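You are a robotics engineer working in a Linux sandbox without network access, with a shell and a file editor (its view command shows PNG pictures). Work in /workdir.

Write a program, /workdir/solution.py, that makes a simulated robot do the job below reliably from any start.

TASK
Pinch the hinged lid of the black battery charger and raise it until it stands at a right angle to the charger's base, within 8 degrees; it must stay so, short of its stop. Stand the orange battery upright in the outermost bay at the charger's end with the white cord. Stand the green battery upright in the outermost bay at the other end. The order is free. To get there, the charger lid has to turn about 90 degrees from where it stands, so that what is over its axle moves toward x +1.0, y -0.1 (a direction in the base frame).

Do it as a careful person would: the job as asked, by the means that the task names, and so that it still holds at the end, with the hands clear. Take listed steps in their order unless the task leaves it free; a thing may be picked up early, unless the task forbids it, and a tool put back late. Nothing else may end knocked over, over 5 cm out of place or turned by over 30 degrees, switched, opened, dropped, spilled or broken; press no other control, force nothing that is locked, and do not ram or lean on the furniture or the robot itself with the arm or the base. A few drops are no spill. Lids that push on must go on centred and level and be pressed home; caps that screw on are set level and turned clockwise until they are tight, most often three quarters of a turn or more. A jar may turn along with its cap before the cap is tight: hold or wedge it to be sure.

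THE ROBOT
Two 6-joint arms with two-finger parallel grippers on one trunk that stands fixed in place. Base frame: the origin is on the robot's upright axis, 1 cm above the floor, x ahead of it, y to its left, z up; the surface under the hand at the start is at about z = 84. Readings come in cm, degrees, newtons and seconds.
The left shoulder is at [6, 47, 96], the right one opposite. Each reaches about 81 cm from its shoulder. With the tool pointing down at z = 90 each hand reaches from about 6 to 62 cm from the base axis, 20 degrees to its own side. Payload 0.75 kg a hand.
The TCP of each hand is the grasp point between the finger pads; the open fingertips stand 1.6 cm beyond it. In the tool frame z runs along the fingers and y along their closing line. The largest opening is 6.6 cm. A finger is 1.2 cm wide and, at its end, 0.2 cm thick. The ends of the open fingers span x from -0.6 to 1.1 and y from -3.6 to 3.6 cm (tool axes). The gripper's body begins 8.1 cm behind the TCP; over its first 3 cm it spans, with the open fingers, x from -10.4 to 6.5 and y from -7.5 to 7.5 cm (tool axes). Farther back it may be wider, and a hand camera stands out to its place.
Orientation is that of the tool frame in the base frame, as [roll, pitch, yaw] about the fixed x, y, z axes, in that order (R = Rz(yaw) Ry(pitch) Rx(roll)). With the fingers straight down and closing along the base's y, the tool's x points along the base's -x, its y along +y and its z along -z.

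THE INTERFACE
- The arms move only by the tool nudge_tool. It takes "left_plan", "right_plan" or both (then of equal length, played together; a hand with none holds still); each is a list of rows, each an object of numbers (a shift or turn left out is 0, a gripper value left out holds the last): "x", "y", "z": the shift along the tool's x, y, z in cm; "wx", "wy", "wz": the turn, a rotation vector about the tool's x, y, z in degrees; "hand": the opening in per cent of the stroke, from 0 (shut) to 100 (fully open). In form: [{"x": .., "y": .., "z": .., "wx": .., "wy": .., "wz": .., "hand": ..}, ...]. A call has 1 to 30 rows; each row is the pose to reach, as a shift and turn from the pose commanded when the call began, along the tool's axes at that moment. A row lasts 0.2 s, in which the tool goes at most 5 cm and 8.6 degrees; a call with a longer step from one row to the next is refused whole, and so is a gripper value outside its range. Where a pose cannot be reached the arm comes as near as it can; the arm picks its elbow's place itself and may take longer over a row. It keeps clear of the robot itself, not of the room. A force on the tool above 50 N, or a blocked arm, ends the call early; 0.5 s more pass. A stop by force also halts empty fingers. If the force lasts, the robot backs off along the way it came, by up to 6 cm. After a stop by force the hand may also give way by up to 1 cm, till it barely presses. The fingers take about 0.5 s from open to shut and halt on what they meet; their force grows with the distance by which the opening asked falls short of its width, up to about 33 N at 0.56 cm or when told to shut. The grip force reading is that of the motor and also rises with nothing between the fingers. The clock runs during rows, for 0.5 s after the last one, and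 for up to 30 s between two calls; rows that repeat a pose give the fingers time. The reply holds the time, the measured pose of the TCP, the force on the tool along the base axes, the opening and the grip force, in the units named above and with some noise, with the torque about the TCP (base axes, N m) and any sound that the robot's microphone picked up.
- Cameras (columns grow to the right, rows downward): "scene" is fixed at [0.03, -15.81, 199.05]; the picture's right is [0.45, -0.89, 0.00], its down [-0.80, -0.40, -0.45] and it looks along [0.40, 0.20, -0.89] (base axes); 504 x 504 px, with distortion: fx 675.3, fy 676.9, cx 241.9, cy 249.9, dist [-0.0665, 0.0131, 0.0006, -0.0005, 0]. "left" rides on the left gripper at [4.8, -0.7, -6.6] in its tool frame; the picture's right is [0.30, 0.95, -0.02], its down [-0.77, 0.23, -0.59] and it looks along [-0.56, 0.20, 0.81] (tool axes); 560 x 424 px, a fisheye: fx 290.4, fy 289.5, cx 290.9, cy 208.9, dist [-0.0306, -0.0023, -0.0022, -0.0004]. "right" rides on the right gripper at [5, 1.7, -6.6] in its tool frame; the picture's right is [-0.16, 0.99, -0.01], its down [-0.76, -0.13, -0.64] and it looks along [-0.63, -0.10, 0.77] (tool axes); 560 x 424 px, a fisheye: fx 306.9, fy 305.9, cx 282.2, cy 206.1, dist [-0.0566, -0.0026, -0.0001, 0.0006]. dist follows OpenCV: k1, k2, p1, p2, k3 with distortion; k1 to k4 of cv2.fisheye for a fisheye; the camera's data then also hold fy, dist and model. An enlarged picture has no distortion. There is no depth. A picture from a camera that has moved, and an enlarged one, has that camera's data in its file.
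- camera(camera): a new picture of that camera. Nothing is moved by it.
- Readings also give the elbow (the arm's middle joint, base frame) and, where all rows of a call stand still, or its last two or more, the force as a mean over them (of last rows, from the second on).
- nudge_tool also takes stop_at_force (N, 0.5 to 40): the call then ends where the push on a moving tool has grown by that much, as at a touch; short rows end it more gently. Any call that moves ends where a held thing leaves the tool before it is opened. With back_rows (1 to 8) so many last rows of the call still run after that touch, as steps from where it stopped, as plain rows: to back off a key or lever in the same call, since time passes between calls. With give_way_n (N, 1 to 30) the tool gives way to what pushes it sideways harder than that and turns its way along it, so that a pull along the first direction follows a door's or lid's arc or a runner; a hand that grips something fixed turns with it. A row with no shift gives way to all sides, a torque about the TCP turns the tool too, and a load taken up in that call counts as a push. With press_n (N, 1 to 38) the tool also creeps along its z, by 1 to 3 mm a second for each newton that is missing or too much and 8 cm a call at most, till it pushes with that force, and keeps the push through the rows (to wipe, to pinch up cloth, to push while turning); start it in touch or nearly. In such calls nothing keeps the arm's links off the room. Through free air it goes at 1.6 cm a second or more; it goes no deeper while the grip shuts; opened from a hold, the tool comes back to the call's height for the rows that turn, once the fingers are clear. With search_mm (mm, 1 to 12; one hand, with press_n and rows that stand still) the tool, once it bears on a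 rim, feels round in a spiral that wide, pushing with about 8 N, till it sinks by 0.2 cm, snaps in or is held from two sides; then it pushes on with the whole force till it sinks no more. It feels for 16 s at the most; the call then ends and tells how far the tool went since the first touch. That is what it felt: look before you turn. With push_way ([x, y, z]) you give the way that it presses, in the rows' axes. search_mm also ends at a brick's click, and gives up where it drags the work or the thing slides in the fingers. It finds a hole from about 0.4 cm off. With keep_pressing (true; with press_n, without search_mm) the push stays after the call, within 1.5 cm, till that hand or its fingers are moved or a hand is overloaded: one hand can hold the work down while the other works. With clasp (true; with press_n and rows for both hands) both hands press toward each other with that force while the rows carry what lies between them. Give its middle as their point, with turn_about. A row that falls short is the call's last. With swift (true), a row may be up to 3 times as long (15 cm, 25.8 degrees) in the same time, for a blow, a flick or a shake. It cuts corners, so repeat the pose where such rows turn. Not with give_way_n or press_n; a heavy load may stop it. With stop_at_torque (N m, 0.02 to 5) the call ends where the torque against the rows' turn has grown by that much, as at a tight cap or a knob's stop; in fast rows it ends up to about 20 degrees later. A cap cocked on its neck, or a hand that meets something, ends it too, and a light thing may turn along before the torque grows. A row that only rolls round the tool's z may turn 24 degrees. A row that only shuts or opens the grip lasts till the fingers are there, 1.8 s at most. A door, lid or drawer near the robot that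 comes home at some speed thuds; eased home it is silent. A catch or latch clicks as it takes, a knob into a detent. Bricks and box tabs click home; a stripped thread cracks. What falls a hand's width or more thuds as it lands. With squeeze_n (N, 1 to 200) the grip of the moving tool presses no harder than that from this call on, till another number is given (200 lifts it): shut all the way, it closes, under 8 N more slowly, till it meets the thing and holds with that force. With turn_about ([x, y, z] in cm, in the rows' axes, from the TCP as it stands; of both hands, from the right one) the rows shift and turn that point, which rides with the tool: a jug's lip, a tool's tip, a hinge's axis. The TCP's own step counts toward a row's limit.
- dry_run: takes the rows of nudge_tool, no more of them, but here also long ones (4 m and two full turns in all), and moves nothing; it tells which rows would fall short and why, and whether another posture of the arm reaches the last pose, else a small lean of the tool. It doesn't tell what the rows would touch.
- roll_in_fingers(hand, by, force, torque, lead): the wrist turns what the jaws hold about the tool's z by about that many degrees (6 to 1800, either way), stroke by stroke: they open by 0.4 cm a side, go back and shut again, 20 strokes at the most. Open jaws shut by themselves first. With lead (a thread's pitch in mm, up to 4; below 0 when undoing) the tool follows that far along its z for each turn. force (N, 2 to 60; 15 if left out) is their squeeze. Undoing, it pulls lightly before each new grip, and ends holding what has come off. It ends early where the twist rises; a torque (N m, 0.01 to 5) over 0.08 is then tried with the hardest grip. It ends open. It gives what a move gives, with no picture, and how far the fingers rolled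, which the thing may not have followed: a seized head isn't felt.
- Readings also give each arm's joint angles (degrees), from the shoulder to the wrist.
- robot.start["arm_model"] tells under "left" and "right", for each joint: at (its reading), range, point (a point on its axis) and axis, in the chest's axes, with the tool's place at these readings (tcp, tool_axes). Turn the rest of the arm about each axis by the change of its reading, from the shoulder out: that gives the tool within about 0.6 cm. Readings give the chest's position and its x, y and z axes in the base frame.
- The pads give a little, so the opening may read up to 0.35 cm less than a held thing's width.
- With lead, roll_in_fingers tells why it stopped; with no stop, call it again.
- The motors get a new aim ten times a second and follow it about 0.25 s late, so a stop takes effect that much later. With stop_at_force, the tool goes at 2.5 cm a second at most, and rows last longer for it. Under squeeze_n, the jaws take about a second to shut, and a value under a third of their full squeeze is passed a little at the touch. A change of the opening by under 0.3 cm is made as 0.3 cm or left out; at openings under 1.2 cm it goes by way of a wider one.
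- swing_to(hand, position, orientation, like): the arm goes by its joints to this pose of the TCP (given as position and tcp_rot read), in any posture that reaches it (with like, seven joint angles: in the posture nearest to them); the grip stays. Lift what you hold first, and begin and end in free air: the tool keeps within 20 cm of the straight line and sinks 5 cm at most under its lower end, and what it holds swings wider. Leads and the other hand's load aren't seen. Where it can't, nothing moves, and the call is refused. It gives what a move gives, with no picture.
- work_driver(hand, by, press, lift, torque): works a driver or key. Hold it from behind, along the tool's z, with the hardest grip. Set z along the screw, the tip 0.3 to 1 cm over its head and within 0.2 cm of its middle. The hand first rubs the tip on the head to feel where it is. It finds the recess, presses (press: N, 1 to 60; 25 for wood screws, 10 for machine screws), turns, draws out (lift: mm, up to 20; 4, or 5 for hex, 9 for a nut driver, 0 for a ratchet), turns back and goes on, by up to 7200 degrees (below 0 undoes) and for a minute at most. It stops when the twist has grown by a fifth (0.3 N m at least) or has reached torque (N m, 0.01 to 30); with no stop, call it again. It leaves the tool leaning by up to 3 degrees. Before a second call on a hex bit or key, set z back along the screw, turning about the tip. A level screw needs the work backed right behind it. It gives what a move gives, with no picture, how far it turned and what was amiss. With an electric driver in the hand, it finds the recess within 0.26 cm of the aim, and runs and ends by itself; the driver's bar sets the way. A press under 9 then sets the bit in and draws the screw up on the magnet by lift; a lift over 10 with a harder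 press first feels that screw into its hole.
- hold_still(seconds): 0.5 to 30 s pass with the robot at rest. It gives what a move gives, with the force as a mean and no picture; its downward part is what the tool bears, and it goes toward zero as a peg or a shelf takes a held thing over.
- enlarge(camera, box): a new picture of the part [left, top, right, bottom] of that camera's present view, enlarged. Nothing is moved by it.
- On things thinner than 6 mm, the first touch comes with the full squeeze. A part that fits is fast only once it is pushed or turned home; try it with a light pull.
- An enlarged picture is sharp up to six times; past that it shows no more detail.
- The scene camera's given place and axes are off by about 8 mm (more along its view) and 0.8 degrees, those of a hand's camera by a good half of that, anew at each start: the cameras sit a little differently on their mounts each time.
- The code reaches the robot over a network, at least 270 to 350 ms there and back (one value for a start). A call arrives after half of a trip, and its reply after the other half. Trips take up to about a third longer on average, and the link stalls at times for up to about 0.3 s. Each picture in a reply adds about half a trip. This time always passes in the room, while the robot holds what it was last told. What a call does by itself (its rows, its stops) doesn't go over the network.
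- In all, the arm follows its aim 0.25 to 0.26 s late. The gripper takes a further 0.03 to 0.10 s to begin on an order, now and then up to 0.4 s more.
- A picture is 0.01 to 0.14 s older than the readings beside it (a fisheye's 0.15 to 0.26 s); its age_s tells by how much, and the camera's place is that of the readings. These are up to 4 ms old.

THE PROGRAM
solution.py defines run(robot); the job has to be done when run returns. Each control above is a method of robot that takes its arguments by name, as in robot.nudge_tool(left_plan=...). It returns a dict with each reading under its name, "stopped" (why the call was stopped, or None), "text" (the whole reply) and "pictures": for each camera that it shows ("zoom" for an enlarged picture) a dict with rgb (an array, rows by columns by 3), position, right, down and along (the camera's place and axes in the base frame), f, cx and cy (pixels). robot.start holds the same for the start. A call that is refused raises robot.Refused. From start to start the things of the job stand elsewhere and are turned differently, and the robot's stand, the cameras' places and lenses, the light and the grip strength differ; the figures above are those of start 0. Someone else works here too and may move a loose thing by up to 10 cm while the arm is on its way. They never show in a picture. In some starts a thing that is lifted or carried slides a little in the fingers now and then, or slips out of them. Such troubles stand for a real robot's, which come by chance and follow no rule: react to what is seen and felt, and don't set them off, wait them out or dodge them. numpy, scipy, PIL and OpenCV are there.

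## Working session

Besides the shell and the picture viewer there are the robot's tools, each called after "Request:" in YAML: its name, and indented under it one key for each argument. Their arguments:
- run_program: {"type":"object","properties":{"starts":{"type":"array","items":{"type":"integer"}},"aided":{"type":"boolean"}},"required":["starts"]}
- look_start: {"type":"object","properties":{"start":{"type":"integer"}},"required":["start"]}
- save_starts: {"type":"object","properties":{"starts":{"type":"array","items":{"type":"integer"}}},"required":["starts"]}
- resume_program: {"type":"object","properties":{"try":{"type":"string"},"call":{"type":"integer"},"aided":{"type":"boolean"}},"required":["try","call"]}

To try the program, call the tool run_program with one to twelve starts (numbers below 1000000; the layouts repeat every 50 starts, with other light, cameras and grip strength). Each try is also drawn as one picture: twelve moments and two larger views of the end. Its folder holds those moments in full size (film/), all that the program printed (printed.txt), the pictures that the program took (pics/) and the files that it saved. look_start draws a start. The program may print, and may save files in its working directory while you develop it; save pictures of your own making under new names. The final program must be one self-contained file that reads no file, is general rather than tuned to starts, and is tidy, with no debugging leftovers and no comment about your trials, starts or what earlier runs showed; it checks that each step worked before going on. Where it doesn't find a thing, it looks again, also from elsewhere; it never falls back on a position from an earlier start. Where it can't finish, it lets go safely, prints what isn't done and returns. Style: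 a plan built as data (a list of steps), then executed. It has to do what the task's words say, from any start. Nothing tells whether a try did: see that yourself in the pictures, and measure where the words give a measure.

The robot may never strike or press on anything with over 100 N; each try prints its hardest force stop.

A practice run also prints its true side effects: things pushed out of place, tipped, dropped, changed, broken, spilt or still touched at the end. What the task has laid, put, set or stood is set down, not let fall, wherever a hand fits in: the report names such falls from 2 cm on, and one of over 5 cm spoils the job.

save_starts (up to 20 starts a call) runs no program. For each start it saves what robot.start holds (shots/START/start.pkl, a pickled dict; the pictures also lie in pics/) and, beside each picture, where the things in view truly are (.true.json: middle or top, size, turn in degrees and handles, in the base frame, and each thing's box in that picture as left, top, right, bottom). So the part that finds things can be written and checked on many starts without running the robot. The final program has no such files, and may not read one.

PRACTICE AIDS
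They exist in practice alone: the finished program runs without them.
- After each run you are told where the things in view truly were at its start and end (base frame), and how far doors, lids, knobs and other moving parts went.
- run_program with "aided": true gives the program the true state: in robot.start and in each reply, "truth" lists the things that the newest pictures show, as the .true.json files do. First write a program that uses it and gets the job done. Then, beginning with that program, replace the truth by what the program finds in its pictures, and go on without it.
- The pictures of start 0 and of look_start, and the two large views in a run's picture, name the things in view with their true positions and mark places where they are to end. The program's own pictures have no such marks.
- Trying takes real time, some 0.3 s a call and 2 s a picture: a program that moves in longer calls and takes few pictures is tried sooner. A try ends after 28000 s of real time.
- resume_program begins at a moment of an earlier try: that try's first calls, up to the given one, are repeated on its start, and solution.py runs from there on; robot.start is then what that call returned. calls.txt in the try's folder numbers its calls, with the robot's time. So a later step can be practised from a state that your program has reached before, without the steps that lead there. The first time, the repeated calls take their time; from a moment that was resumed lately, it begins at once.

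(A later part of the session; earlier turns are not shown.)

Request:
run_program:
  starts: [999909,31410,271811,161812,4213,888814,65515,90016,777717,3018,600019,999920]

```text
start 999909: the program ran to its end; ended at 767 s after 413 calls; force stops 0; side effects: none; picture: runs/019_start999909/film.png
truly, at the start (base frame, cm): charger lid middle [47.8, 7.2, 92.3], turned to -0.0 degrees (shut 0.0, open 100.0); rechargeable battery middle [44.0, 25.0, 87.6], turned -55.0 degrees; rechargeable battery middle [33.8, -8.0, 87.6], turned 147.0 degrees; fourth charger bay top [46.4, 3.7, 86.3], turned -96.0 degrees; battery charger middle [46.8, 7.3, 88.5], turned -96.0 degrees; battery charger cord middle [49.4, 2.3, 88.4]; battery charger plug middle [51.5, -3.3, 87.3], turned -97.0 degrees; torch switch middle [62.8, -8.4, 89.9], slid to 0.0 (shut 0.0, open 0.8); torch crank middle [64.7, -2.7, 91.6], turned to 0.0 degrees (shut 0.0, open 360.0); soap flaker crank middle [57.7, -32.2, 94.9], turned to 0.0 degrees (shut 0.0, open 360.0); dynamo torch middle [64.5, -6.1, 87.6], turned -129.0 degrees; linen napkin middle [68.1, 17.9, 85.2], its own corners [[55.7, 31.0, 85.2], [55.2, 5.5, 85.2], [80.6, 5.1, 85.2], [80.9, 30.2, 85.2]], 98% lying open
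truly, at the end (base frame, cm): charger lid middle [50.8, 6.9, 95.1], turned to 91.4 degrees (shut 0.0, open 100.0); rechargeable battery middle [47.5, 10.9, 88.8], turned 95.0 degrees; first charger bay top [47.5, 11.0, 86.3], turned -98.0 degrees; rechargeable battery middle [46.5, 3.8, 88.8], turned 173.0 degrees; fourth charger bay top [46.5, 3.8, 86.3], turned -98.0 degrees; soap flaker crank middle [57.7, -32.2, 94.9], turned to 0.0 degrees (shut 0.0, open 360.0); first charger contact middle [50.6, 10.5, 96.1], slid to -0.0 (shut 0.0, open 0.4); second charger contact middle [50.2, 8.2, 96.1], slid to -0.0 (shut 0.0, open 0.4); third charger contact middle [49.9, 5.8, 96.1], slid to -0.0 (shut 0.0, open 0.4); battery charger middle [47.0, 7.4, 88.5], turned -98.0 degrees; fourth charger contact middle [49.6, 3.4, 96.1], slid to -0.0 (shut 0.0, open 0.4); battery charger cord middle [49.5, 2.4, 88.4]; battery charger plug middle [51.5, -3.3, 87.3], turned -98.0 degrees; flake drawer middle [65.4, -33.1, 87.8], slid to 0.0 (shut 0.0, open 8.0)
truly, parts that move: charger lid turns from 0 (shut) to 100 (open) degrees: -0 at the start, -0 to 91.4 on the way, 91.4 at the end; torch switch slides from 0 (shut) to 8 (open) mm: 0 at the start, 0 to 0 on the way, 0 at the end; torch crank turns from 0 (shut) to 360 (open) degrees: 0 at the start, 0 to 0 on the way, 0 at the end; soap flaker crank turns from 0 (shut) to 360 (open) degrees: 0 at the start, 0 to 0 on the way, 0 at the end; flake drawer slides from 0 (shut) to 80 (open) mm: 0 at the start, 0 to 0 on the way, 0 at the end; stain spray trigger turns from 0 (shut) to 18 (open) degrees: -0 at the start, -0 to -0 on the way, -0 at the end; first charger contact slides from 0 (shut) to 4 (open) mm: -0 at the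 start, -0 to -0 on the way, -0 at the end; fourth charger contact slides from 0 (shut) to 4 (open) mm: -0 at the start, -0 to -0 on the way, -0 at the end
Trouble: dropped
Trouble: the left arm was stopped: stopped in row 6 (left hand): the held thing left the tool; the commanded pose is now the measured one
lid 91.1 wall 1171

start 31410: the program ran to its end; ended at 544 s after 273 calls; force stops 0; side effects: none; picture: runs/019_start31410/film.png
truly, at the start (base frame, cm): charger lid middle [47.1, 1.7, 92.6], turned to -0.0 degrees (shut 0.0, open 100.0); rechargeable battery middle [45.8, 10.1, 87.9], turned 106.0 degrees; first charger bay top [46.4, 5.4, 86.6], turned -94.0 degrees; rechargeable battery middle [30.7, -20.9, 87.9], turned 5.0 degrees; fourth charger bay top [45.9, -1.8, 86.6], turned -94.0 degrees; battery charger plug middle [49.7, -8.4, 87.5], turned -106.0 degrees; battery charger middle [46.2, 1.8, 88.8], turned -94.0 degrees; battery charger cord middle [48.7, -2.5, 89.0]; torch crank middle [59.1, -8.9, 91.9], turned to 0.0 degrees (shut 0.0, open 360.0); soap flaker crank middle [58.9, -37.1, 95.2], turned to 0.0 degrees (shut 0.0, open 360.0); torch switch middle [63.0, -13.4, 90.2], slid to 0.0 (shut 0.0, open 0.8); dynamo torch middle [62.0, -10.8, 87.9], turned -69.0 degrees
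truly, at the end (base frame, cm): charger lid middle [50.0, 1.5, 95.4], turned to 87.9 degrees (shut 0.0, open 100.0); rechargeable battery middle [46.7, 5.4, 89.1], turned 139.0 degrees; first charger bay top [46.7, 5.4, 86.6], turned -95.0 degrees; rechargeable battery middle [46.0, -1.7, 89.1], turned -20.0 degrees; fourth charger bay top [46.0, -1.8, 86.6], turned -95.0 degrees; soap flaker crank middle [58.9, -37.1, 95.2], turned to 0.0 degrees (shut 0.0, open 360.0); first charger contact middle [49.6, 5.1, 96.3], slid to -0.0 (shut 0.0, open 0.4); battery charger plug middle [51.3, -9.4, 87.4], turned -104.0 degrees; second charger contact middle [49.4, 2.7, 96.3], slid to -0.0 (shut 0.0, open 0.4); fourth charger contact middle [48.9, -2.0, 96.3], slid to -0.0 (shut 0.0, open 0.4); third charger contact middle [49.1, 0.4, 96.3], slid to -0.0 (shut 0.0, open 0.4); battery charger cord middle [48.9, -3.2, 88.0]; battery charger middle [46.4, 1.8, 88.8], turned -95.0 degrees; torch crank middle [59.1, -8.9, 91.9], turned to 0.0 degrees (shut 0.0, open 360.0); torch switch middle [63.0, -13.4, 90.2], slid to 0.0 (shut 0.0, open 0.8); flake drawer middle [66.7, -37.7, 88.1], slid to 0.0 (shut 0.0, open 8.0)
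truly, parts that move: charger lid turns from 0 (shut) to 100 (open) degrees: -0 at the start, -0 to 88.1 on the way, 87.9 at the end; torch crank turns from 0 (shut) to 360 (open) degrees: 0 at the start, 0 to 0 on the way, 0 at the end; soap flaker crank turns from 0 (shut) to 360 (open) degrees: 0 at the start, 0 to 0 on the way, 0 at the end; torch switch slides from 0 (shut) to 8 (open) mm: 0 at the start, 0 to 0 on the way, 0 at the end; flake drawer slides from 0 (shut) to 80 (open) mm: 0 at the start, 0 to 0 on the way, 0 at the end; stain spray trigger turns from 0 (shut) to 18 (open) degrees: -0 at the start, -0 to -0 on the way, -0 at the end; first charger contact slides from 0 (shut) to 4 (open) mm: -0 at the start, -0 to -0 on the way, -0 at the end; fourth charger contact slides from 0 (shut) to 4 (open) mm: -0 at the start, -0 to -0 on the way, -0 at the end
Trouble: dropped
lid 88.4 wall 935

start 271811: the program ran to its end; ended at 445 s after 262 calls; force stops 0; side effects: none; picture: runs/019_start271811/film.png
truly, at the start (base frame, cm): charger lid middle [47.7, 4.5, 92.5], turned to -0.0 degrees (shut 0.0, open 100.0); rechargeable battery middle [29.7, 23.4, 87.9], turned -104.0 degrees; first charger bay top [47.1, 8.2, 86.5], turned -96.0 degrees; rechargeable battery middle [34.6, -11.8, 87.9], turned 50.0 degrees; fourth charger bay top [46.3, 1.0, 86.5], turned -96.0 degrees; battery charger cord middle [49.2, -0.4, 88.5]; battery charger plug middle [51.5, -6.0, 87.5], turned -97.0 degrees; battery charger middle [46.7, 4.6, 88.8], turned -96.0 degrees; torch crank middle [58.8, -10.3, 91.8], turned to 0.0 degrees (shut 0.0, open 360.0); torch switch middle [59.6, -16.2, 90.2], slid to 0.0 (shut 0.0, open 0.8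); dynamo torch middle [60.2, -13.4, 87.8], turned -102.0 degrees; soap flaker crank middle [57.6, -34.9, 95.1], turned to 0.0 degrees (shut 0.0, open 360.0)
truly, at the end (base frame, cm): charger lid middle [50.4, 4.2, 95.3], turned to 90.8 degrees (shut 0.0, open 100.0); rechargeable battery middle [47.1, 8.3, 89.1], turned -84.0 degrees; first charger bay top [47.1, 8.2, 86.5], turned -96.0 degrees; rechargeable battery middle [46.2, 1.0, 89.1], turned 34.0 degrees; fourth charger bay top [46.3, 1.0, 86.5], turned -96.0 degrees; soap flaker crank middle [57.6, -34.9, 95.1], turned to 0.0 degrees (shut 0.0, open 360.0); first charger contact middle [50.1, 7.9, 96.3], slid to -0.0 (shut 0.0, open 0.4); second charger contact middle [49.8, 5.5, 96.3], slid to -0.0 (shut 0.0, open 0.4); third charger contact middle [49.6, 3.1, 96.3], slid to -0.0 (shut 0.0, open 0.4); battery charger middle [46.7, 4.6, 88.8], turned -96.0 degrees; torch switch middle [59.6, -16.2, 90.2], slid to 0.0 (shut 0.0, open 0.8); fourth charger contact middle [49.3, 0.7, 96.3], slid to -0.0 (shut 0.0, open 0.4); grater drum middle [66.2, -35.9, 98.8], turned to 0.0 degrees (shut 0.0, open 360.0); battery charger plug middle [52.7, -5.6, 87.4], turned -88.0 degrees; torch crank middle [58.8, -10.3, 91.8], turned to 0.0 degrees (shut 0.0, open 360.0); dynamo torch middle [60.2, -13.4, 87.8], turned -102.0 degrees
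truly, parts that move: charger lid turns from 0 (shut) to 100 (open) degrees: -0 at the start, -0 to 90.8 on the way, 90.8 at the end; torch crank turns from 0 (shut) to 360 (open) degrees: 0 at the start, 0 to 0 on the way, 0 at the end; torch switch slides from 0 (shut) to 8 (open) mm: 0 at the start, 0 to 0 on the way, 0 at the end; soap flaker crank turns from 0 (shut) to 360 (open) degrees: 0 at the start, 0 to 0 on the way, 0 at the end; grater drum turns from 0 (shut) to 360 (open) degrees: 0 at the start, 0 to 0 on the way, 0 at the end; flake drawer slides from 0 (shut) to 80 (open) mm: 0 at the start, 0 to 0 on the way, 0 at the end; first charger contact slides from 0 (shut) to 4 (open) mm: -0 at the start, -0 to -0 on the way, -0 at the end; stain spray trigger turns from 0 (shut) to 18 (open) degrees: -0 at the start, -0 to -0 on the way, -0 at the end
lid 90.8 wall 766

start 161812: the program ran to its end; ended at 596 s after 349 calls; force stops 0; side effects: none; picture: runs/019_start161812/film.png
truly, at the start (base frame, cm): charger lid middle [45.3, 3.1, 91.5], turned to -0.0 degrees (shut 0.0, open 100.0); rechargeable battery middle [38.8, 13.6, 86.8], turned 122.0 degrees; first charger bay top [44.4, 6.7, 85.5], turned -91.0 degrees; rechargeable battery middle [26.5, -14.1, 86.8], turned 74.0 degrees; fourth charger bay top [44.2, -0.5, 85.5], turned -91.0 degrees; battery charger middle [44.3, 3.1, 87.7], turned -91.0 degrees; battery charger cord middle [47.3, -1.6, 87.5]; battery charger plug middle [50.0, -7.0, 86.4], turned -92.0 degrees; torch crank middle [58.3, -4.8, 90.7], turned to 0.0 degrees (shut 0.0, open 360.0); torch switch middle [60.6, -10.4, 89.1], slid to 0.0 (shut 0.0, open 0.8); dynamo torch middle [60.5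, -7.5, 86.8], turned -88.0 degrees; soap flaker crank middle [58.8, -35.2, 94.1], turned to 0.0 degrees (shut 0.0, open 360.0); linen napkin middle [64.6, 15.6, 84.4], its own corners [[51.0, 27.6, 84.3], [52.8, 2.1, 84.3], [78.1, 4.0, 84.3], [76.2, 29.0, 84.3]], 98% lying open
truly, at the end (base frame, cm): charger lid middle [48.3, 3.0, 94.2], turned to 90.1 degrees (shut 0.0, open 100.0); rechargeable battery middle [44.6, 6.6, 88.0], turned 132.0 degrees; first charger bay top [44.7, 6.7, 85.5], turned -92.0 degrees; rechargeable battery middle [44.4, -0.4, 88.0], turned -29.0 degrees; fourth charger bay top [44.4, -0.5, 85.5], turned -92.0 degrees; soap flaker crank middle [58.8, -35.2, 94.1], turned to 0.0 degrees (shut 0.0, open 360.0); first charger contact middle [47.7, 6.6, 95.2], slid to -0.0 (shut 0.0, open 0.4); second charger contact middle [47.6, 4.2, 95.2], slid to -0.0 (shut 0.0, open 0.4); third charger contact middle [47.5, 1.8, 95.2], slid to -0.0 (shut 0.0, open 0.4); battery charger plug middle [50.0, -7.0, 86.4], turned -93.0 degrees; fourth charger contact middle [47.4, -0.6, 95.2], slid to -0.0 (shut 0.0, open 0.4); battery charger middle [44.5, 3.1, 87.7], turned -92.0 degrees; battery charger cord middle [47.5, -1.6, 87.6]; torch switch middle [60.6, -10.4, 89.1], slid to 0.0 (shut 0.0, open 0.8); flake drawer middle [66.5, -35.4, 87.0], slid to 0.0 (shut 0.0, open 8.0); torch crank middle [58.3, -4.8, 90.7], turned to 0.0 degrees (shut 0.0, open 360.0)
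truly, parts that move: charger lid turns from 0 (shut) to 100 (open) degrees: -0 at the start, -0 to 90.2 on the way, 90.1 at the end; torch crank turns from 0 (shut) to 360 (open) degrees: 0 at the start, 0 to 0 on the way, 0 at the end; torch switch slides from 0 (shut) to 8 (open) mm: 0 at the start, 0 to 0 on the way, 0 at the end; soap flaker crank turns from 0 (shut) to 360 (open) degrees: 0 at the start, 0 to 0 on the way, 0 at the end; flake drawer slides from 0 (shut) to 80 (open) mm: 0 at the start, 0 to 0 on the way, 0 at the end; fourth charger contact slides from 0 (shut) to 4 (open) mm: -0 at the start, -0 to -0 on the way, -0 at the end; third charger contact slides from 0 (shut) to 4 (open) mm: -0 at the start, -0 to -0 on the way, -0 at the end; second charger contact slides from 0 (shut) to 4 (open) mm: -0 at the start, -0 to -0 on the way, -0 at the end
Trouble: the orange battery is not where it was
lid 90.0 wall 989

start 4213: the program ran to its end; ended at 863 s after 374 calls; force stops 0; side effects: none; picture: runs/019_start4213/film.png
truly, at the start (base frame, cm): charger lid middle [51.0, 3.4, 91.9], turned to -0.0 degrees (shut 0.0, open 100.0); rechargeable battery middle [40.3, 13.1, 87.2], turned -67.0 degrees; first charger bay top [50.4, 7.1, 85.9], turned -95.0 degrees; rechargeable battery middle [45.3, -15.5, 87.2], turned 119.0 degrees; fourth charger bay top [49.8, -0.1, 85.9], turned -95.0 degrees; battery charger middle [50.1, 3.5, 88.1], turned -95.0 degrees; battery charger cord middle [52.7, -1.4, 88.0]; battery charger plug middle [55.0, -7.0, 86.8], turned -96.0 degrees; torch crank middle [62.7, -7.3, 91.2], turned to 0.0 degrees (shut 0.0, open 360.0); torch switch middle [64.5, -13.0, 89.5], slid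 to 0.0 (shut 0.0, open 0.8); dynamo torch middle [64.6, -10.1, 87.2], turned -93.0 degrees
truly, at the end (base frame, cm): charger lid middle [53.9, 3.1, 94.7], turned to 92.0 degrees (shut 0.0, open 100.0); rechargeable battery middle [50.3, 7.0, 88.4], turned -61.0 degrees; first charger bay top [50.4, 7.0, 85.9], turned -95.0 degrees; rechargeable battery middle [49.7, -0.2, 88.4], turned 118.0 degrees; fourth charger bay top [49.8, -0.2, 85.9], turned -95.0 degrees; soap flaker crank middle [61.9, -35.8, 94.5], turned to 0.0 degrees (shut 0.0, open 360.0); first charger contact middle [53.5, 6.7, 95.7], slid to -0.0 (shut 0.0, open 0.4); second charger contact middle [53.3, 4.3, 95.7], slid to -0.0 (shut 0.0, open 0.4); third charger contact middle [53.1, 1.9, 95.7], slid to -0.0 (shut 0.0, open 0.4); battery charger middle [50.1, 3.4, 88.1], turned -95.0 degrees; fourth charger contact middle [52.9, -0.4, 95.7], slid to -0.0 (shut 0.0, open 0.4); battery charger plug middle [56.0, -6.8, 86.8], turned -90.0 degrees; battery charger cord middle [52.9, -1.6, 87.6]; torch switch middle [64.5, -13.0, 89.5], slid to 0.0 (shut 0.0, open 0.8)
truly, parts that move: charger lid turns from 0 (shut) to 100 (open) degrees: -0 at the start, -0 to 92 on the way, 92 at the end; torch crank turns from 0 (shut) to 360 (open) degrees: 0 at the start, 0 to 0 on the way, 0 at the end; torch switch slides from 0 (shut) to 8 (open) mm: 0 at the start, 0 to 0 on the way, 0 at the end; soap flaker crank turns from 0 (shut) to 360 (open) degrees: 0 at the start, 0 to 0 on the way, 0 at the end; flake drawer slides from 0 (shut) to 80 (open) mm: 0 at the start, 0 to 0 on the way, 0 at the end; fourth charger contact slides from 0 (shut) to 4 (open) mm: -0 at the start, -0 to -0 on the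 way, -0 at the end; stain spray trigger turns from 0 (shut) to 18 (open) degrees: -0 at the start, -0 to -0 on the way, -0 at the end; first charger contact slides from 0 (shut) to 4 (open) mm: -0 at the start, -0 to -0 on the way, -0 at the end
Trouble: the green battery is not where it was
Trouble: the green battery is not where it was
Trouble: the two cameras disagree on the green battery
lid 91.7 wall 1374

start 888814: the program ran to its end; ended at 628 s after 303 calls; force stops 0; side effects: none; picture: runs/019_start888814/film.png
truly, at the start (base frame, cm): charger lid middle [44.7, 4.3, 92.9], turned to -0.0 degrees (shut 0.0, open 100.0); rechargeable battery middle [41.2, 13.2, 88.2], turned -159.0 degrees; first charger bay top [43.9, 8.0, 86.9], turned -93.0 degrees; rechargeable battery middle [39.3, -20.2, 88.2], turned -14.0 degrees; fourth charger bay top [43.6, 0.8, 86.9], turned -93.0 degrees; battery charger cord middle [46.6, -0.4, 88.9]; battery charger middle [43.7, 4.4, 89.1], turned -93.0 degrees; battery charger plug middle [49.1, -5.9, 87.8], turned -93.0 degrees; torch crank middle [58.0, -4.3, 92.1], turned to 0.0 degrees (shut 0.0, open 360.0); torch switch middle [61.0, -9.4, 90.5], slid to 0.0 (shut 0.0, open 0.8); dynamo torch middle [60.5, -6.6, 88.2], turned -79.0 degrees; soap flaker crank middle [57.2, -34.3, 95.5], turned to 0.0 degrees (shut 0.0, open 360.0)
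truly, at the end (base frame, cm): charger lid middle [47.7, 4.1, 95.6], turned to 90.0 degrees (shut 0.0, open 100.0); rechargeable battery middle [44.0, 7.9, 89.4], turned 89.0 degrees; first charger bay top [44.1, 7.8, 86.9], turned -92.0 degrees; rechargeable battery middle [43.7, 0.7, 89.4], turned -18.0 degrees; fourth charger bay top [43.9, 0.6, 86.9], turned -92.0 degrees; soap flaker crank middle [57.2, -34.3, 95.5], turned to 0.0 degrees (shut 0.0, open 360.0); first charger contact middle [47.1, 7.7, 96.6], slid to -0.0 (shut 0.0, open 0.4); second charger contact middle [47.1, 5.3, 96.6], slid to -0.0 (shut 0.0, open 0.4); third charger contact middle [47.0, 2.9, 96.6], slid to -0.0 (shut 0.0, open 0.4); battery charger middle [44.0, 4.2, 89.1], turned -92.0 degrees; battery charger plug middle [49.8, -6.3, 87.8], turned -94.0 degrees; fourth charger contact middle [46.9, 0.5, 96.6], slid to -0.0 (shut 0.0, open 0.4); grater drum middle [65.9, -34.8, 99.2], turned to 0.0 degrees (shut 0.0, open 360.0); battery charger cord middle [46.9, -0.7, 88.7]; flake drawer middle [65.0, -34.7, 88.4], slid to 0.0 (shut 0.0, open 8.0); torch crank middle [58.0, -4.3, 92.1], turned to 0.0 degrees (shut 0.0, open 360.0)
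truly, parts that move: charger lid turns from 0 (shut) to 100 (open) degrees: -0 at the start, -0 to 90.1 on the way, 90 at the end; torch crank turns from 0 (shut) to 360 (open) degrees: 0 at the start, 0 to 0 on the way, 0 at the end; torch switch slides from 0 (shut) to 8 (open) mm: 0 at the start, 0 to 0 on the way, 0 at the end; soap flaker crank turns from 0 (shut) to 360 (open) degrees: 0 at the start, 0 to 0 on the way, 0 at the end; grater drum turns from 0 (shut) to 360 (open) degrees: 0 at the start, 0 to 0 on the way, 0 at the end; flake drawer slides from 0 (shut) to 80 (open) mm: 0 at the start, 0 to 0 on the way, 0 at the end; stain spray trigger turns from 0 (shut) to 18 (open) degrees: -0 at the start, -0 to -0 on the way, -0 at the end; fourth charger contact slides from 0 (shut) to 4 (open) mm: -0 at the start, -0 to -0 on the way, -0 at the end
Trouble: the green battery is not where it was
Trouble: the green battery is not where it was
lid 90.4 wall 1027

start 65515: the program ran to its end; ended at 416 s after 220 calls; force stops 0; side effects: none; picture: runs/019_start65515/film.png
truly, at the start (base frame, cm): charger lid middle [42.6, 2.3, 93.0], turned to -0.0 degrees (shut 0.0, open 100.0); rechargeable battery middle [32.3, 26.0, 88.4], turned 140.0 degrees; first charger bay top [41.6, 5.9, 87.0], turned -90.0 degrees; rechargeable battery middle [34.8, -1.7, 88.4], turned 102.0 degrees; fourth charger bay top [41.6, -1.3, 87.0], turned -90.0 degrees; battery charger cord middle [44.7, -2.3, 89.1]; battery charger middle [41.6, 2.3, 89.3], turned -90.0 degrees; battery charger plug middle [47.5, -7.7, 88.0], turned -90.0 degrees; torch crank middle [55.9, -6.0, 92.3], turned to 0.0 degrees (shut 0.0, open 360.0); torch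 switch middle [60.0, -10.3, 90.7], slid to 0.0 (shut 0.0, open 0.8); dynamo torch middle [58.9, -7.7, 88.3], turned -66.0 degrees; linen napkin middle [61.6, 15.4, 86.0], its own corners [[47.7, 26.9, 85.9], [50.1, 1.5, 85.9], [75.4, 4.1, 85.9], [72.9, 29.0, 85.9]], 98% lying open; soap flaker crank middle [57.0, -35.7, 95.6], turned to 0.0 degrees (shut 0.0, open 360.0)
truly, at the end (base frame, cm): charger lid middle [45.6, 2.2, 95.8], turned to 92.7 degrees (shut 0.0, open 100.0); rechargeable battery middle [41.8, 5.8, 89.6], turned 128.0 degrees; first charger bay top [41.7, 5.8, 87.0], turned -90.0 degrees; rechargeable battery middle [41.7, -1.4, 89.6], turned 77.0 degrees; fourth charger bay top [41.7, -1.4, 87.0], turned -90.0 degrees; soap flaker crank middle [57.0, -35.7, 95.6], turned to 0.0 degrees (shut 0.0, open 360.0); first charger contact middle [44.9, 5.8, 96.8], slid to -0.0 (shut 0.0, open 0.4); second charger contact middle [44.9, 3.4, 96.8], slid to -0.0 (shut 0.0, open 0.4); battery charger plug middle [48.2, -8.2, 88.0], turned -91.0 degrees; fourth charger contact middle [44.9, -1.4, 96.8], slid to -0.0 (shut 0.0, open 0.4); third charger contact middle [44.9, 1.0, 96.8], slid to -0.0 (shut 0.0, open 0.4); battery charger cord middle [44.9, -2.6, 88.7]; battery charger middle [41.7, 2.2, 89.3], turned -90.0 degrees; torch crank middle [55.9, -6.0, 92.3], turned to 0.0 degrees (shut 0.0, open 360.0); flake drawer middle [64.8, -35.7, 88.6], slid to 0.0 (shut 0.0, open 8.0); torch switch middle [60.0, -10.3, 90.7], slid to 0.0 (shut 0.0, open 0.8)
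truly, parts that move: charger lid turns from 0 (shut) to 100 (open) degrees: -0 at the start, -0 to 92.7 on the way, 92.7 at the end; torch crank turns from 0 (shut) to 360 (open) degrees: 0 at the start, 0 to 0 on the way, 0 at the end; torch switch slides from 0 (shut) to 8 (open) mm: 0 at the start, 0 to 0 on the way, 0 at the end; soap flaker crank turns from 0 (shut) to 360 (open) degrees: 0 at the start, 0 to 0 on the way, 0 at the end; flake drawer slides from 0 (shut) to 80 (open) mm: 0 at the start, 0 to 0 on the way, 0 at the end; stain spray trigger turns from 0 (shut) to 18 (open) degrees: -0 at the start, -0 to -0 on the way, -0 at the end; first charger contact slides from 0 (shut) to 4 (open) mm: -0 at the start, -0 to -0 on the way, -0 at the end; fourth charger contact slides from 0 (shut) to 4 (open) mm: -0 at the start, -0 to -0 on the way, -0 at the end
Trouble: the orange battery has moved
lid 93.1 wall 751

start 90016: the program ran to its end; ended at 446 s after 236 calls; force stops 0; side effects: none; picture: runs/019_start90016/film.png
truly, at the start (base frame, cm): charger lid middle [46.2, 7.6, 93.1], turned to -0.0 degrees (shut 0.0, open 100.0); rechargeable battery middle [30.4, 12.1, 88.4], turned 110.0 degrees; first charger bay top [45.1, 11.1, 87.1], turned -88.0 degrees; rechargeable battery middle [36.8, -5.1, 88.4], turned 150.0 degrees; battery charger middle [45.2, 7.5, 89.3], turned -88.0 degrees; battery charger cord middle [48.5, 3.0, 89.2]; battery charger plug middle [51.5, -2.3, 88.1], turned -88.0 degrees; torch crank middle [57.7, -3.9, 92.4], turned to 0.0 degrees (shut 0.0, open 360.0); torch switch middle [58.1, -9.8, 90.7], slid to 0.0 (shut 0.0, open 0.8); dynamo torch middle [58.9, -7.1, 88.4], turned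 -106.0 degrees; linen napkin middle [64.8, 21.2, 86.0], its own corners [[50.5, 32.3, 86.0], [53.8, 7.0, 86.0], [78.9, 10.4, 86.0], [75.6, 35.2, 86.0]], 98% lying open; soap flaker crank middle [61.8, -29.9, 95.7], turned to 0.0 degrees (shut 0.0, open 360.0)
truly, at the end (base frame, cm): charger lid middle [49.1, 7.8, 95.9], turned to 90.2 degrees (shut 0.0, open 100.0); rechargeable battery middle [45.4, 11.4, 89.6], turned 141.0 degrees; first charger bay top [45.4, 11.5, 87.1], turned -91.0 degrees; rechargeable battery middle [45.4, 4.3, 89.6], turned 170.0 degrees; fourth charger bay top [45.3, 4.3, 87.1], turned -91.0 degrees; first charger contact middle [48.5, 11.5, 96.9], slid to -0.0 (shut 0.0, open 0.4); second charger contact middle [48.4, 9.1, 96.9], slid to -0.0 (shut 0.0, open 0.4); third charger contact middle [48.4, 6.7, 96.9], slid to -0.0 (shut 0.0, open 0.4); battery charger middle [45.4, 7.9, 89.3], turned -91.0 degrees; soap flaker crank middle [61.8, -29.9, 95.7], turned to 0.0 degrees (shut 0.0, open 360.0); fourth charger contact middle [48.4, 4.3, 96.9], slid to -0.0 (shut 0.0, open 0.4); battery charger cord middle [48.5, 3.1, 89.1]; torch switch middle [58.1, -9.8, 90.7], slid to 0.0 (shut 0.0, open 0.8); battery charger plug middle [51.4, -2.2, 88.1], turned -90.0 degrees; grater drum middle [70.5, -29.7, 99.4], turned to 0.0 degrees (shut 0.0, open 360.0); torch crank middle [57.7, -3.9, 92.4], turned to 0.0 degrees (shut 0.0, open 360.0)
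truly, parts that move: charger lid turns from 0 (shut) to 100 (open) degrees: -0 at the start, -0 to 90.2 on the way, 90.2 at the end; torch crank turns from 0 (shut) to 360 (open) degrees: 0 at the start, 0 to 0 on the way, 0 at the end; torch switch slides from 0 (shut) to 8 (open) mm: 0 at the start, 0 to 0 on the way, 0 at the end; soap flaker crank turns from 0 (shut) to 360 (open) degrees: 0 at the start, 0 to 0 on the way, 0 at the end; grater drum turns from 0 (shut) to 360 (open) degrees: 0 at the start, 0 to 0 on the way, 0 at the end; first charger contact slides from 0 (shut) to 4 (open) mm: -0 at the start, -0 to -0 on the way, -0 at the end; fourth charger contact slides from 0 (shut) to 4 (open) mm: -0 at the start, -0 to -0 on the way, -0 at the end; second charger contact slides from 0 (shut) to 4 (open) mm: -0 at the start, -0 to -0 on the way, -0 at the end
Trouble: the charger has moved
lid 90.3 wall 798

start 777717: the program ran to its end; ended at 367 s after 199 calls; force stops 0; side effects: none; picture: runs/019_start777717/film.png
truly, at the start (base frame, cm): charger lid middle [49.7, -4.3, 91.7], turned to -0.0 degrees (shut 0.0, open 100.0); rechargeable battery middle [37.0, 14.7, 87.0], turned 111.0 degrees; first charger bay top [49.0, -0.6, 85.7], turned -95.0 degrees; rechargeable battery middle [41.6, -17.1, 87.0], turned -119.0 degrees; fourth charger bay top [48.5, -7.8, 85.7], turned -95.0 degrees; battery charger cord middle [51.5, -8.5, 88.4]; battery charger middle [48.8, -4.2, 87.9], turned -95.0 degrees; battery charger plug middle [52.5, -13.8, 86.5], turned -99.0 degrees; torch crank middle [62.6, -14.5, 91.0], turned to 0.0 degrees (shut 0.0, open 360.0); torch switch middle [64.2, -20.2, 89.3], slid to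 0.0 (shut 0.0, open 0.8); dynamo torch middle [64.4, -17.4, 87.0], turned -94.0 degrees
truly, at the end (base frame, cm): charger lid middle [52.7, -4.9, 94.5], turned to 86.8 degrees (shut 0.0, open 100.0); rechargeable battery middle [49.5, -1.1, 88.2], turned 118.0 degrees; first charger bay top [49.5, -1.0, 85.7], turned -95.0 degrees; rechargeable battery middle [48.8, -8.2, 88.2], turned -146.0 degrees; fourth charger bay top [48.8, -8.2, 85.7], turned -95.0 degrees; fourth charger contact middle [51.6, -8.5, 95.4], slid to -0.0 (shut 0.0, open 0.4); battery charger plug middle [54.4, -15.5, 86.5], turned -99.0 degrees; soap flaker crank middle [61.2, -43.2, 94.3], turned to 0.0 degrees (shut 0.0, open 360.0); third charger contact middle [51.9, -6.1, 95.4], slid to -0.0 (shut 0.0, open 0.4); battery charger cord middle [51.8, -9.7, 87.1]; second charger contact middle [52.1, -3.7, 95.4], slid to -0.0 (shut 0.0, open 0.4); battery charger middle [49.2, -4.6, 87.9], turned -95.0 degrees; first charger contact middle [52.3, -1.3, 95.4], slid to -0.0 (shut 0.0, open 0.4); torch switch middle [64.2, -20.2, 89.3], slid to 0.0 (shut 0.0, open 0.8); torch crank middle [62.6, -14.5, 91.0], turned to 0.0 degrees (shut 0.0, open 360.0); dynamo torch middle [64.4, -17.4, 87.0], turned -94.0 degrees
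truly, parts that move: charger lid turns from 0 (shut) to 100 (open) degrees: -0 at the start, -0 to 87 on the way, 86.8 at the end; torch crank turns from 0 (shut) to 360 (open) degrees: 0 at the start, 0 to 0 on the way, 0 at the end; torch switch slides from 0 (shut) to 8 (open) mm: 0 at the start, 0 to 0 on the way, 0 at the end; soap flaker crank turns from 0 (shut) to 360 (open) degrees: 0 at the start, 0 to 0 on the way, 0 at the end; flake drawer slides from 0 (shut) to 80 (open) mm: 0 at the start, 0 to 0 on the way, 0 at the end; fourth charger contact slides from 0 (shut) to 4 (open) mm: -0 at the start, -0 to -0 on the way, -0 at the end; stain spray trigger turns from 0 (shut) to 18 (open) degrees: -0 at the start, -0 to -0 on the way, -0 at the end; first charger contact slides from 0 (shut) to 4 (open) mm: -0 at the start, -0 to -0 on the way, -0 at the end
lid 86.9 wall 739

start 3018: the program ran to its end; ended at 594 s after 357 calls; force stops 0; side effects: none; picture: runs/019_start3018/film.png
truly, at the start (base frame, cm): charger lid middle [46.3, 9.6, 92.4], turned to -0.0 degrees (shut 0.0, open 100.0); rechargeable battery middle [41.1, 25.0, 87.7], turned -121.0 degrees; first charger bay top [45.1, 13.1, 86.4], turned -86.0 degrees; rechargeable battery middle [31.1, 4.5, 87.7], turned 49.0 degrees; fourth charger bay top [45.6, 5.9, 86.4], turned -86.0 degrees; battery charger middle [45.3, 9.5, 88.6], turned -86.0 degrees; battery charger cord middle [48.7, 5.1, 88.4]; battery charger plug middle [51.9, -0.1, 87.3], turned -86.0 degrees; torch crank middle [58.8, 2.6, 91.6], turned to 0.0 degrees (shut 0.0, open 360.0); torch switch middle [62.7, -1.8, 90.0], slid to 0.0 (shut 0.0, open 0.8); dynamo torch middle [61.7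, 0.8, 87.7], turned -68.0 degrees; linen napkin middle [64.3, 23.9, 85.3], its own corners [[49.6, 34.5, 85.2], [53.9, 9.3, 85.2], [78.9, 13.7, 85.2], [74.6, 38.4, 85.2]], 98% lying open; soap flaker crank middle [63.4, -27.3, 95.0], turned to 0.0 degrees (shut 0.0, open 360.0)
truly, at the end (base frame, cm): charger lid middle [49.3, 9.7, 95.1], turned to 90.2 degrees (shut 0.0, open 100.0); rechargeable battery middle [45.6, 13.2, 88.9], turned -101.0 degrees; first charger bay top [45.5, 13.2, 86.4], turned -89.0 degrees; rechargeable battery middle [45.6, 6.1, 88.9], turned 80.0 degrees; fourth charger bay top [45.7, 6.0, 86.4], turned -89.0 degrees; first charger contact middle [48.6, 13.3, 96.1], slid to -0.0 (shut 0.0, open 0.4); second charger contact middle [48.6, 10.9, 96.1], slid to -0.0 (shut 0.0, open 0.4); third charger contact middle [48.7, 8.5, 96.1], slid to -0.0 (shut 0.0, open 0.4); battery charger middle [45.6, 9.6, 88.6], turned -89.0 degrees; fourth charger contact middle [48.7, 6.1, 96.1], slid to -0.0 (shut 0.0, open 0.4); soap flaker crank middle [63.4, -27.3, 95.0], turned to 0.0 degrees (shut 0.0, open 360.0); battery charger cord middle [48.8, 5.0, 88.4]; linen napkin middle [64.3, 23.9, 85.3], its own corners [[49.6, 34.5, 85.2], [53.9, 9.3, 85.2], [78.9, 13.7, 85.2], [74.6, 38.4, 85.2]], 98% lying open; battery charger plug middle [51.9, -0.1, 87.3], turned -86.0 degrees
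truly, parts that move: charger lid turns from 0 (shut) to 100 (open) degrees: -0 at the start, -0 to 90.3 on the way, 90.2 at the end; torch crank turns from 0 (shut) to 360 (open) degrees: 0 at the start, 0 to 0 on the way, 0 at the end; torch switch slides from 0 (shut) to 8 (open) mm: 0 at the start, 0 to 0 on the way, 0 at the end; soap flaker crank turns from 0 (shut) to 360 (open) degrees: 0 at the start, 0 to 0 on the way, 0 at the end; stain spray trigger turns from 0 (shut) to 18 (open) degrees: -0 at the start, -0 to -0 on the way, -0 at the end; flake drawer slides from 0 (shut) to 80 (open) mm: 0 at the start, 0 to 0 on the way, 0 at the end; first charger contact slides from 0 (shut) to 4 (open) mm: -0 at the start, -0 to -0 on the way, -0 at the end; second charger contact slides from 0 (shut) to 4 (open) mm: -0 at the start, -0 to -0 on the way, -0 at the end
lid 90.5 wall 955

start 600019: the program ran to its end; ended at 379 s after 200 calls; force stops 0; side effects: none; picture: runs/019_start600019/film.png
truly, at the start (base frame, cm): charger lid middle [46.3, 5.0, 91.5], turned to -0.0 degrees (shut 0.0, open 100.0); rechargeable battery middle [27.8, 14.4, 86.9], turned 58.0 degrees; first charger bay top [45.6, 8.7, 85.5], turned -95.0 degrees; rechargeable battery middle [41.9, -9.4, 86.9], turned -26.0 degrees; fourth charger bay top [45.0, 1.5, 85.5], turned -95.0 degrees; battery charger cord middle [48.0, 0.2, 87.6]; battery charger plug middle [50.4, -5.3, 86.5], turned -95.0 degrees; battery charger middle [45.3, 5.1, 87.8], turned -95.0 degrees; torch crank middle [59.1, -11.6, 90.8], turned to 0.0 degrees (shut 0.0, open 360.0); torch switch middle [57.8, -17.4, 89.2], slid to 0.0 (shut 0.0, open 0.8); dynamo torch middle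 [59.3, -15.0, 86.8], turned -123.0 degrees; soap flaker crank middle [57.5, -34.0, 94.1], turned to 0.0 degrees (shut 0.0, open 360.0)
truly, at the end (base frame, cm): charger lid middle [49.2, 4.7, 94.3], turned to 90.3 degrees (shut 0.0, open 100.0); rechargeable battery middle [45.6, 8.6, 88.1], turned 87.0 degrees; first charger bay top [45.7, 8.5, 85.5], turned -93.0 degrees; rechargeable battery middle [45.2, 1.3, 88.1], turned -42.0 degrees; fourth charger bay top [45.3, 1.3, 85.5], turned -93.0 degrees; soap flaker crank middle [57.5, -34.0, 94.1], turned to 0.0 degrees (shut 0.0, open 360.0); first charger contact middle [48.7, 8.3, 95.3], slid to -0.0 (shut 0.0, open 0.4); second charger contact middle [48.6, 5.9, 95.3], slid to -0.0 (shut 0.0, open 0.4); third charger contact middle [48.5, 3.5, 95.3], slid to -0.0 (shut 0.0, open 0.4); torch switch middle [57.8, -17.4, 89.2], slid to 0.0 (shut 0.0, open 0.8); battery charger middle [45.5, 4.9, 87.8], turned -93.0 degrees; fourth charger contact middle [48.4, 1.2, 95.3], slid to -0.0 (shut 0.0, open 0.4); battery charger plug middle [51.3, -5.4, 86.5], turned -92.0 degrees; torch crank middle [59.1, -11.6, 90.8], turned to 0.0 degrees (shut 0.0, open 360.0); dynamo torch middle [59.3, -15.0, 86.8], turned -123.0 degrees; flake drawer middle [65.2, -34.7, 87.1], slid to 0.0 (shut 0.0, open 8.0)
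truly, parts that move: charger lid turns from 0 (shut) to 100 (open) degrees: -0 at the start, -0 to 90.4 on the way, 90.3 at the end; torch crank turns from 0 (shut) to 360 (open) degrees: 0 at the start, 0 to 0 on the way, 0 at the end; torch switch slides from 0 (shut) to 8 (open) mm: 0 at the start, 0 to 0 on the way, 0 at the end; soap flaker crank turns from 0 (shut) to 360 (open) degrees: 0 at the start, 0 to 0 on the way, 0 at the end; flake drawer slides from 0 (shut) to 80 (open) mm: 0 at the start, 0 to 0 on the way, 0 at the end; fourth charger contact slides from 0 (shut) to 4 (open) mm: -0 at the start, -0 to -0 on the way, -0 at the end; stain spray trigger turns from 0 (shut) to 18 (open) degrees: -0 at the start, -0 to -0 on the way, -0 at the end; first charger contact slides from 0 (shut) to 4 (open) mm: -0 at the start, -0 to -0 on the way, -0 at the end
lid 90.5 wall 665

start 999920: the program ran to its end; ended at 384 s after 207 calls; force stops 0; side effects: none; picture: runs/019_start999920/film.png
truly, at the start (base frame, cm): charger lid middle [45.9, 4.1, 93.0], turned to -0.0 degrees (shut 0.0, open 100.0); rechargeable battery middle [31.0, 21.0, 88.3], turned -26.0 degrees; first charger bay top [45.1, 7.7, 87.0], turned -93.0 degrees; rechargeable battery middle [39.4, -16.8, 88.3], turned -170.0 degrees; fourth charger bay top [44.8, 0.6, 87.0], turned -93.0 degrees; battery charger plug middle [46.0, -6.3, 88.0], turned -117.0 degrees; battery charger middle [45.0, 4.2, 89.2], turned -93.0 degrees; battery charger cord middle [47.1, 0.2, 89.6]; torch crank middle [58.7, -7.7, 92.2], turned to 0.0 degrees (shut 0.0, open 360.0); linen napkin middle [65.5, 16.2, 85.9], its own corners [[52.2, 28.4, 85.8], [53.4, 2.9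, 85.8], [78.8, 4.3, 85.8], [77.4, 29.3, 85.8]], 98% lying open; torch switch middle [63.8, -10.8, 90.6], slid to 0.0 (shut 0.0, open 0.8); dynamo torch middle [62.0, -8.6, 88.3], turned -52.0 degrees; soap flaker crank middle [58.5, -34.5, 95.6], turned to 0.0 degrees (shut 0.0, open 360.0)
truly, at the end (base frame, cm): charger lid middle [48.9, 4.0, 95.8], turned to 88.8 degrees (shut 0.0, open 100.0); rechargeable battery middle [45.3, 7.7, 89.5], turned 10.0 degrees; first charger bay top [45.4, 7.7, 87.0], turned -92.0 degrees; rechargeable battery middle [45.0, 0.4, 89.5], turned 176.0 degrees; fourth charger bay top [45.1, 0.5, 87.0], turned -92.0 degrees; first charger contact middle [48.3, 7.6, 96.7], slid to -0.0 (shut 0.0, open 0.4); soap flaker crank middle [58.5, -34.5, 95.6], turned to 0.0 degrees (shut 0.0, open 360.0); second charger contact middle [48.2, 5.2, 96.7], slid to -0.0 (shut 0.0, open 0.4); third charger contact middle [48.1, 2.8, 96.7], slid to -0.0 (shut 0.0, open 0.4); battery charger middle [45.2, 4.1, 89.2], turned -92.0 degrees; battery charger plug middle [50.7, -7.6, 88.1], turned -89.0 degrees; fourth charger contact middle [48.0, 0.4, 96.7], slid to -0.0 (shut 0.0, open 0.4); battery charger cord middle [48.1, -1.0, 89.0]; torch crank middle [58.7, -7.7, 92.2], turned to 0.0 degrees (shut 0.0, open 360.0); flake drawer middle [66.3, -34.9, 88.5], slid to 0.0 (shut 0.0, open 8.0)
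truly, parts that move: charger lid turns from 0 (shut) to 100 (open) degrees: -0 at the start, -0 to 88.9 on the way, 88.8 at the end; torch crank turns from 0 (shut) to 360 (open) degrees: 0 at the start, 0 to 0 on the way, 0 at the end; torch switch slides from 0 (shut) to 8 (open) mm: 0 at the start, 0 to 0 on the way, 0 at the end; soap flaker crank turns from 0 (shut) to 360 (open) degrees: 0 at the start, 0 to 0 on the way, 0 at the end; flake drawer slides from 0 (shut) to 80 (open) mm: 0 at the start, 0 to 0 on the way, 0 at the end; first charger contact slides from 0 (shut) to 4 (open) mm: -0 at the start, -0 to -0 on the way, -0 at the end; second charger contact slides from 0 (shut) to 4 (open) mm: -0 at the start, -0 to -0 on the way, -0 at the end; stain spray trigger turns from 0 (shut) to 18 (open) degrees: -0 at the start, -0 to -0 on the way, -0 at the end
lid 88.5 wall 754
```

```bash
cd /workdir && ls dev runs | tail -60; cat dev/build.sh; wc -l dev/*.py
```

```text
013_start15
013_start17
013_start20
013_start23
013_start3
015_start1
015_start11
015_start2
015_start4
015_start5
015_start6
015_start7
015_start9
016_start12
016_start13
016_start16
016_start18
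016_start19
016_start20
016_start22
016_start24
016_start25
016_start26
016_start27
016_start28
017_start29
017_start30
017_start31
017_start32
017_start33
017_start34
017_start35
017_start36
017_start37
017_start38
017_start39
018_start10005
018_start1003
018_start123457
018_start152
018_start19
018_start2554
018_start27
018_start33
018_start39
018_start500008
018_start51
018_start77706
019_start161812
019_start271811
019_start3018
019_start31410
019_start4213
019_start600019
019_start65515
019_start777717
019_start888814
019_start90016
019_start999909
019_start999920
cd /workdir/dev; cat vis.py hand.py find.py arm.py plan.py job.py $1 > ../solution.py; python3 -m py_compile ../solution.py; rm -rf ../__pycache__
    16 dev/an3.py
    19 dev/an4.py
     9 dev/an5.py
    14 dev/an7.py
   237 dev/arm.py
    52 dev/arm0.py
   112 dev/ba.py
    70 dev/base.py
    10 dev/camvar.py
    63 dev/debug.py
    14 dev/diag.py
    24 dev/e1.py
    42 dev/e2.py
    17 dev/e3.py
    37 dev/e4.py
    42 dev/e5.py
    77 dev/e6.py
    20 dev/e7.py
    63 dev/e8.py
     4 dev/ed.py
    61 dev/faults.py
   179 dev/find.py
    21 dev/fing.py
    13 dev/fing2.py
    41 dev/fing3.py
     0 dev/hand.py
   470 dev/job.py
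    40 dev/kin.py
    15 dev/l1.py
    15 dev/l2.py
   465 dev/lib0.py
    65 dev/mkfaults.py
    13 dev/mont.py
    35 dev/o1.py
    12 dev/o2.py
   196 dev/plan.py
    14 dev/show.py
    11 dev/show2.py
    29 dev/util.py
     8 dev/v1.py
    10 dev/v2.py
    17 dev/v3.py
    23 dev/v4.py
    15 dev/v5.py
   477 dev/vis.py
  3187 total
```

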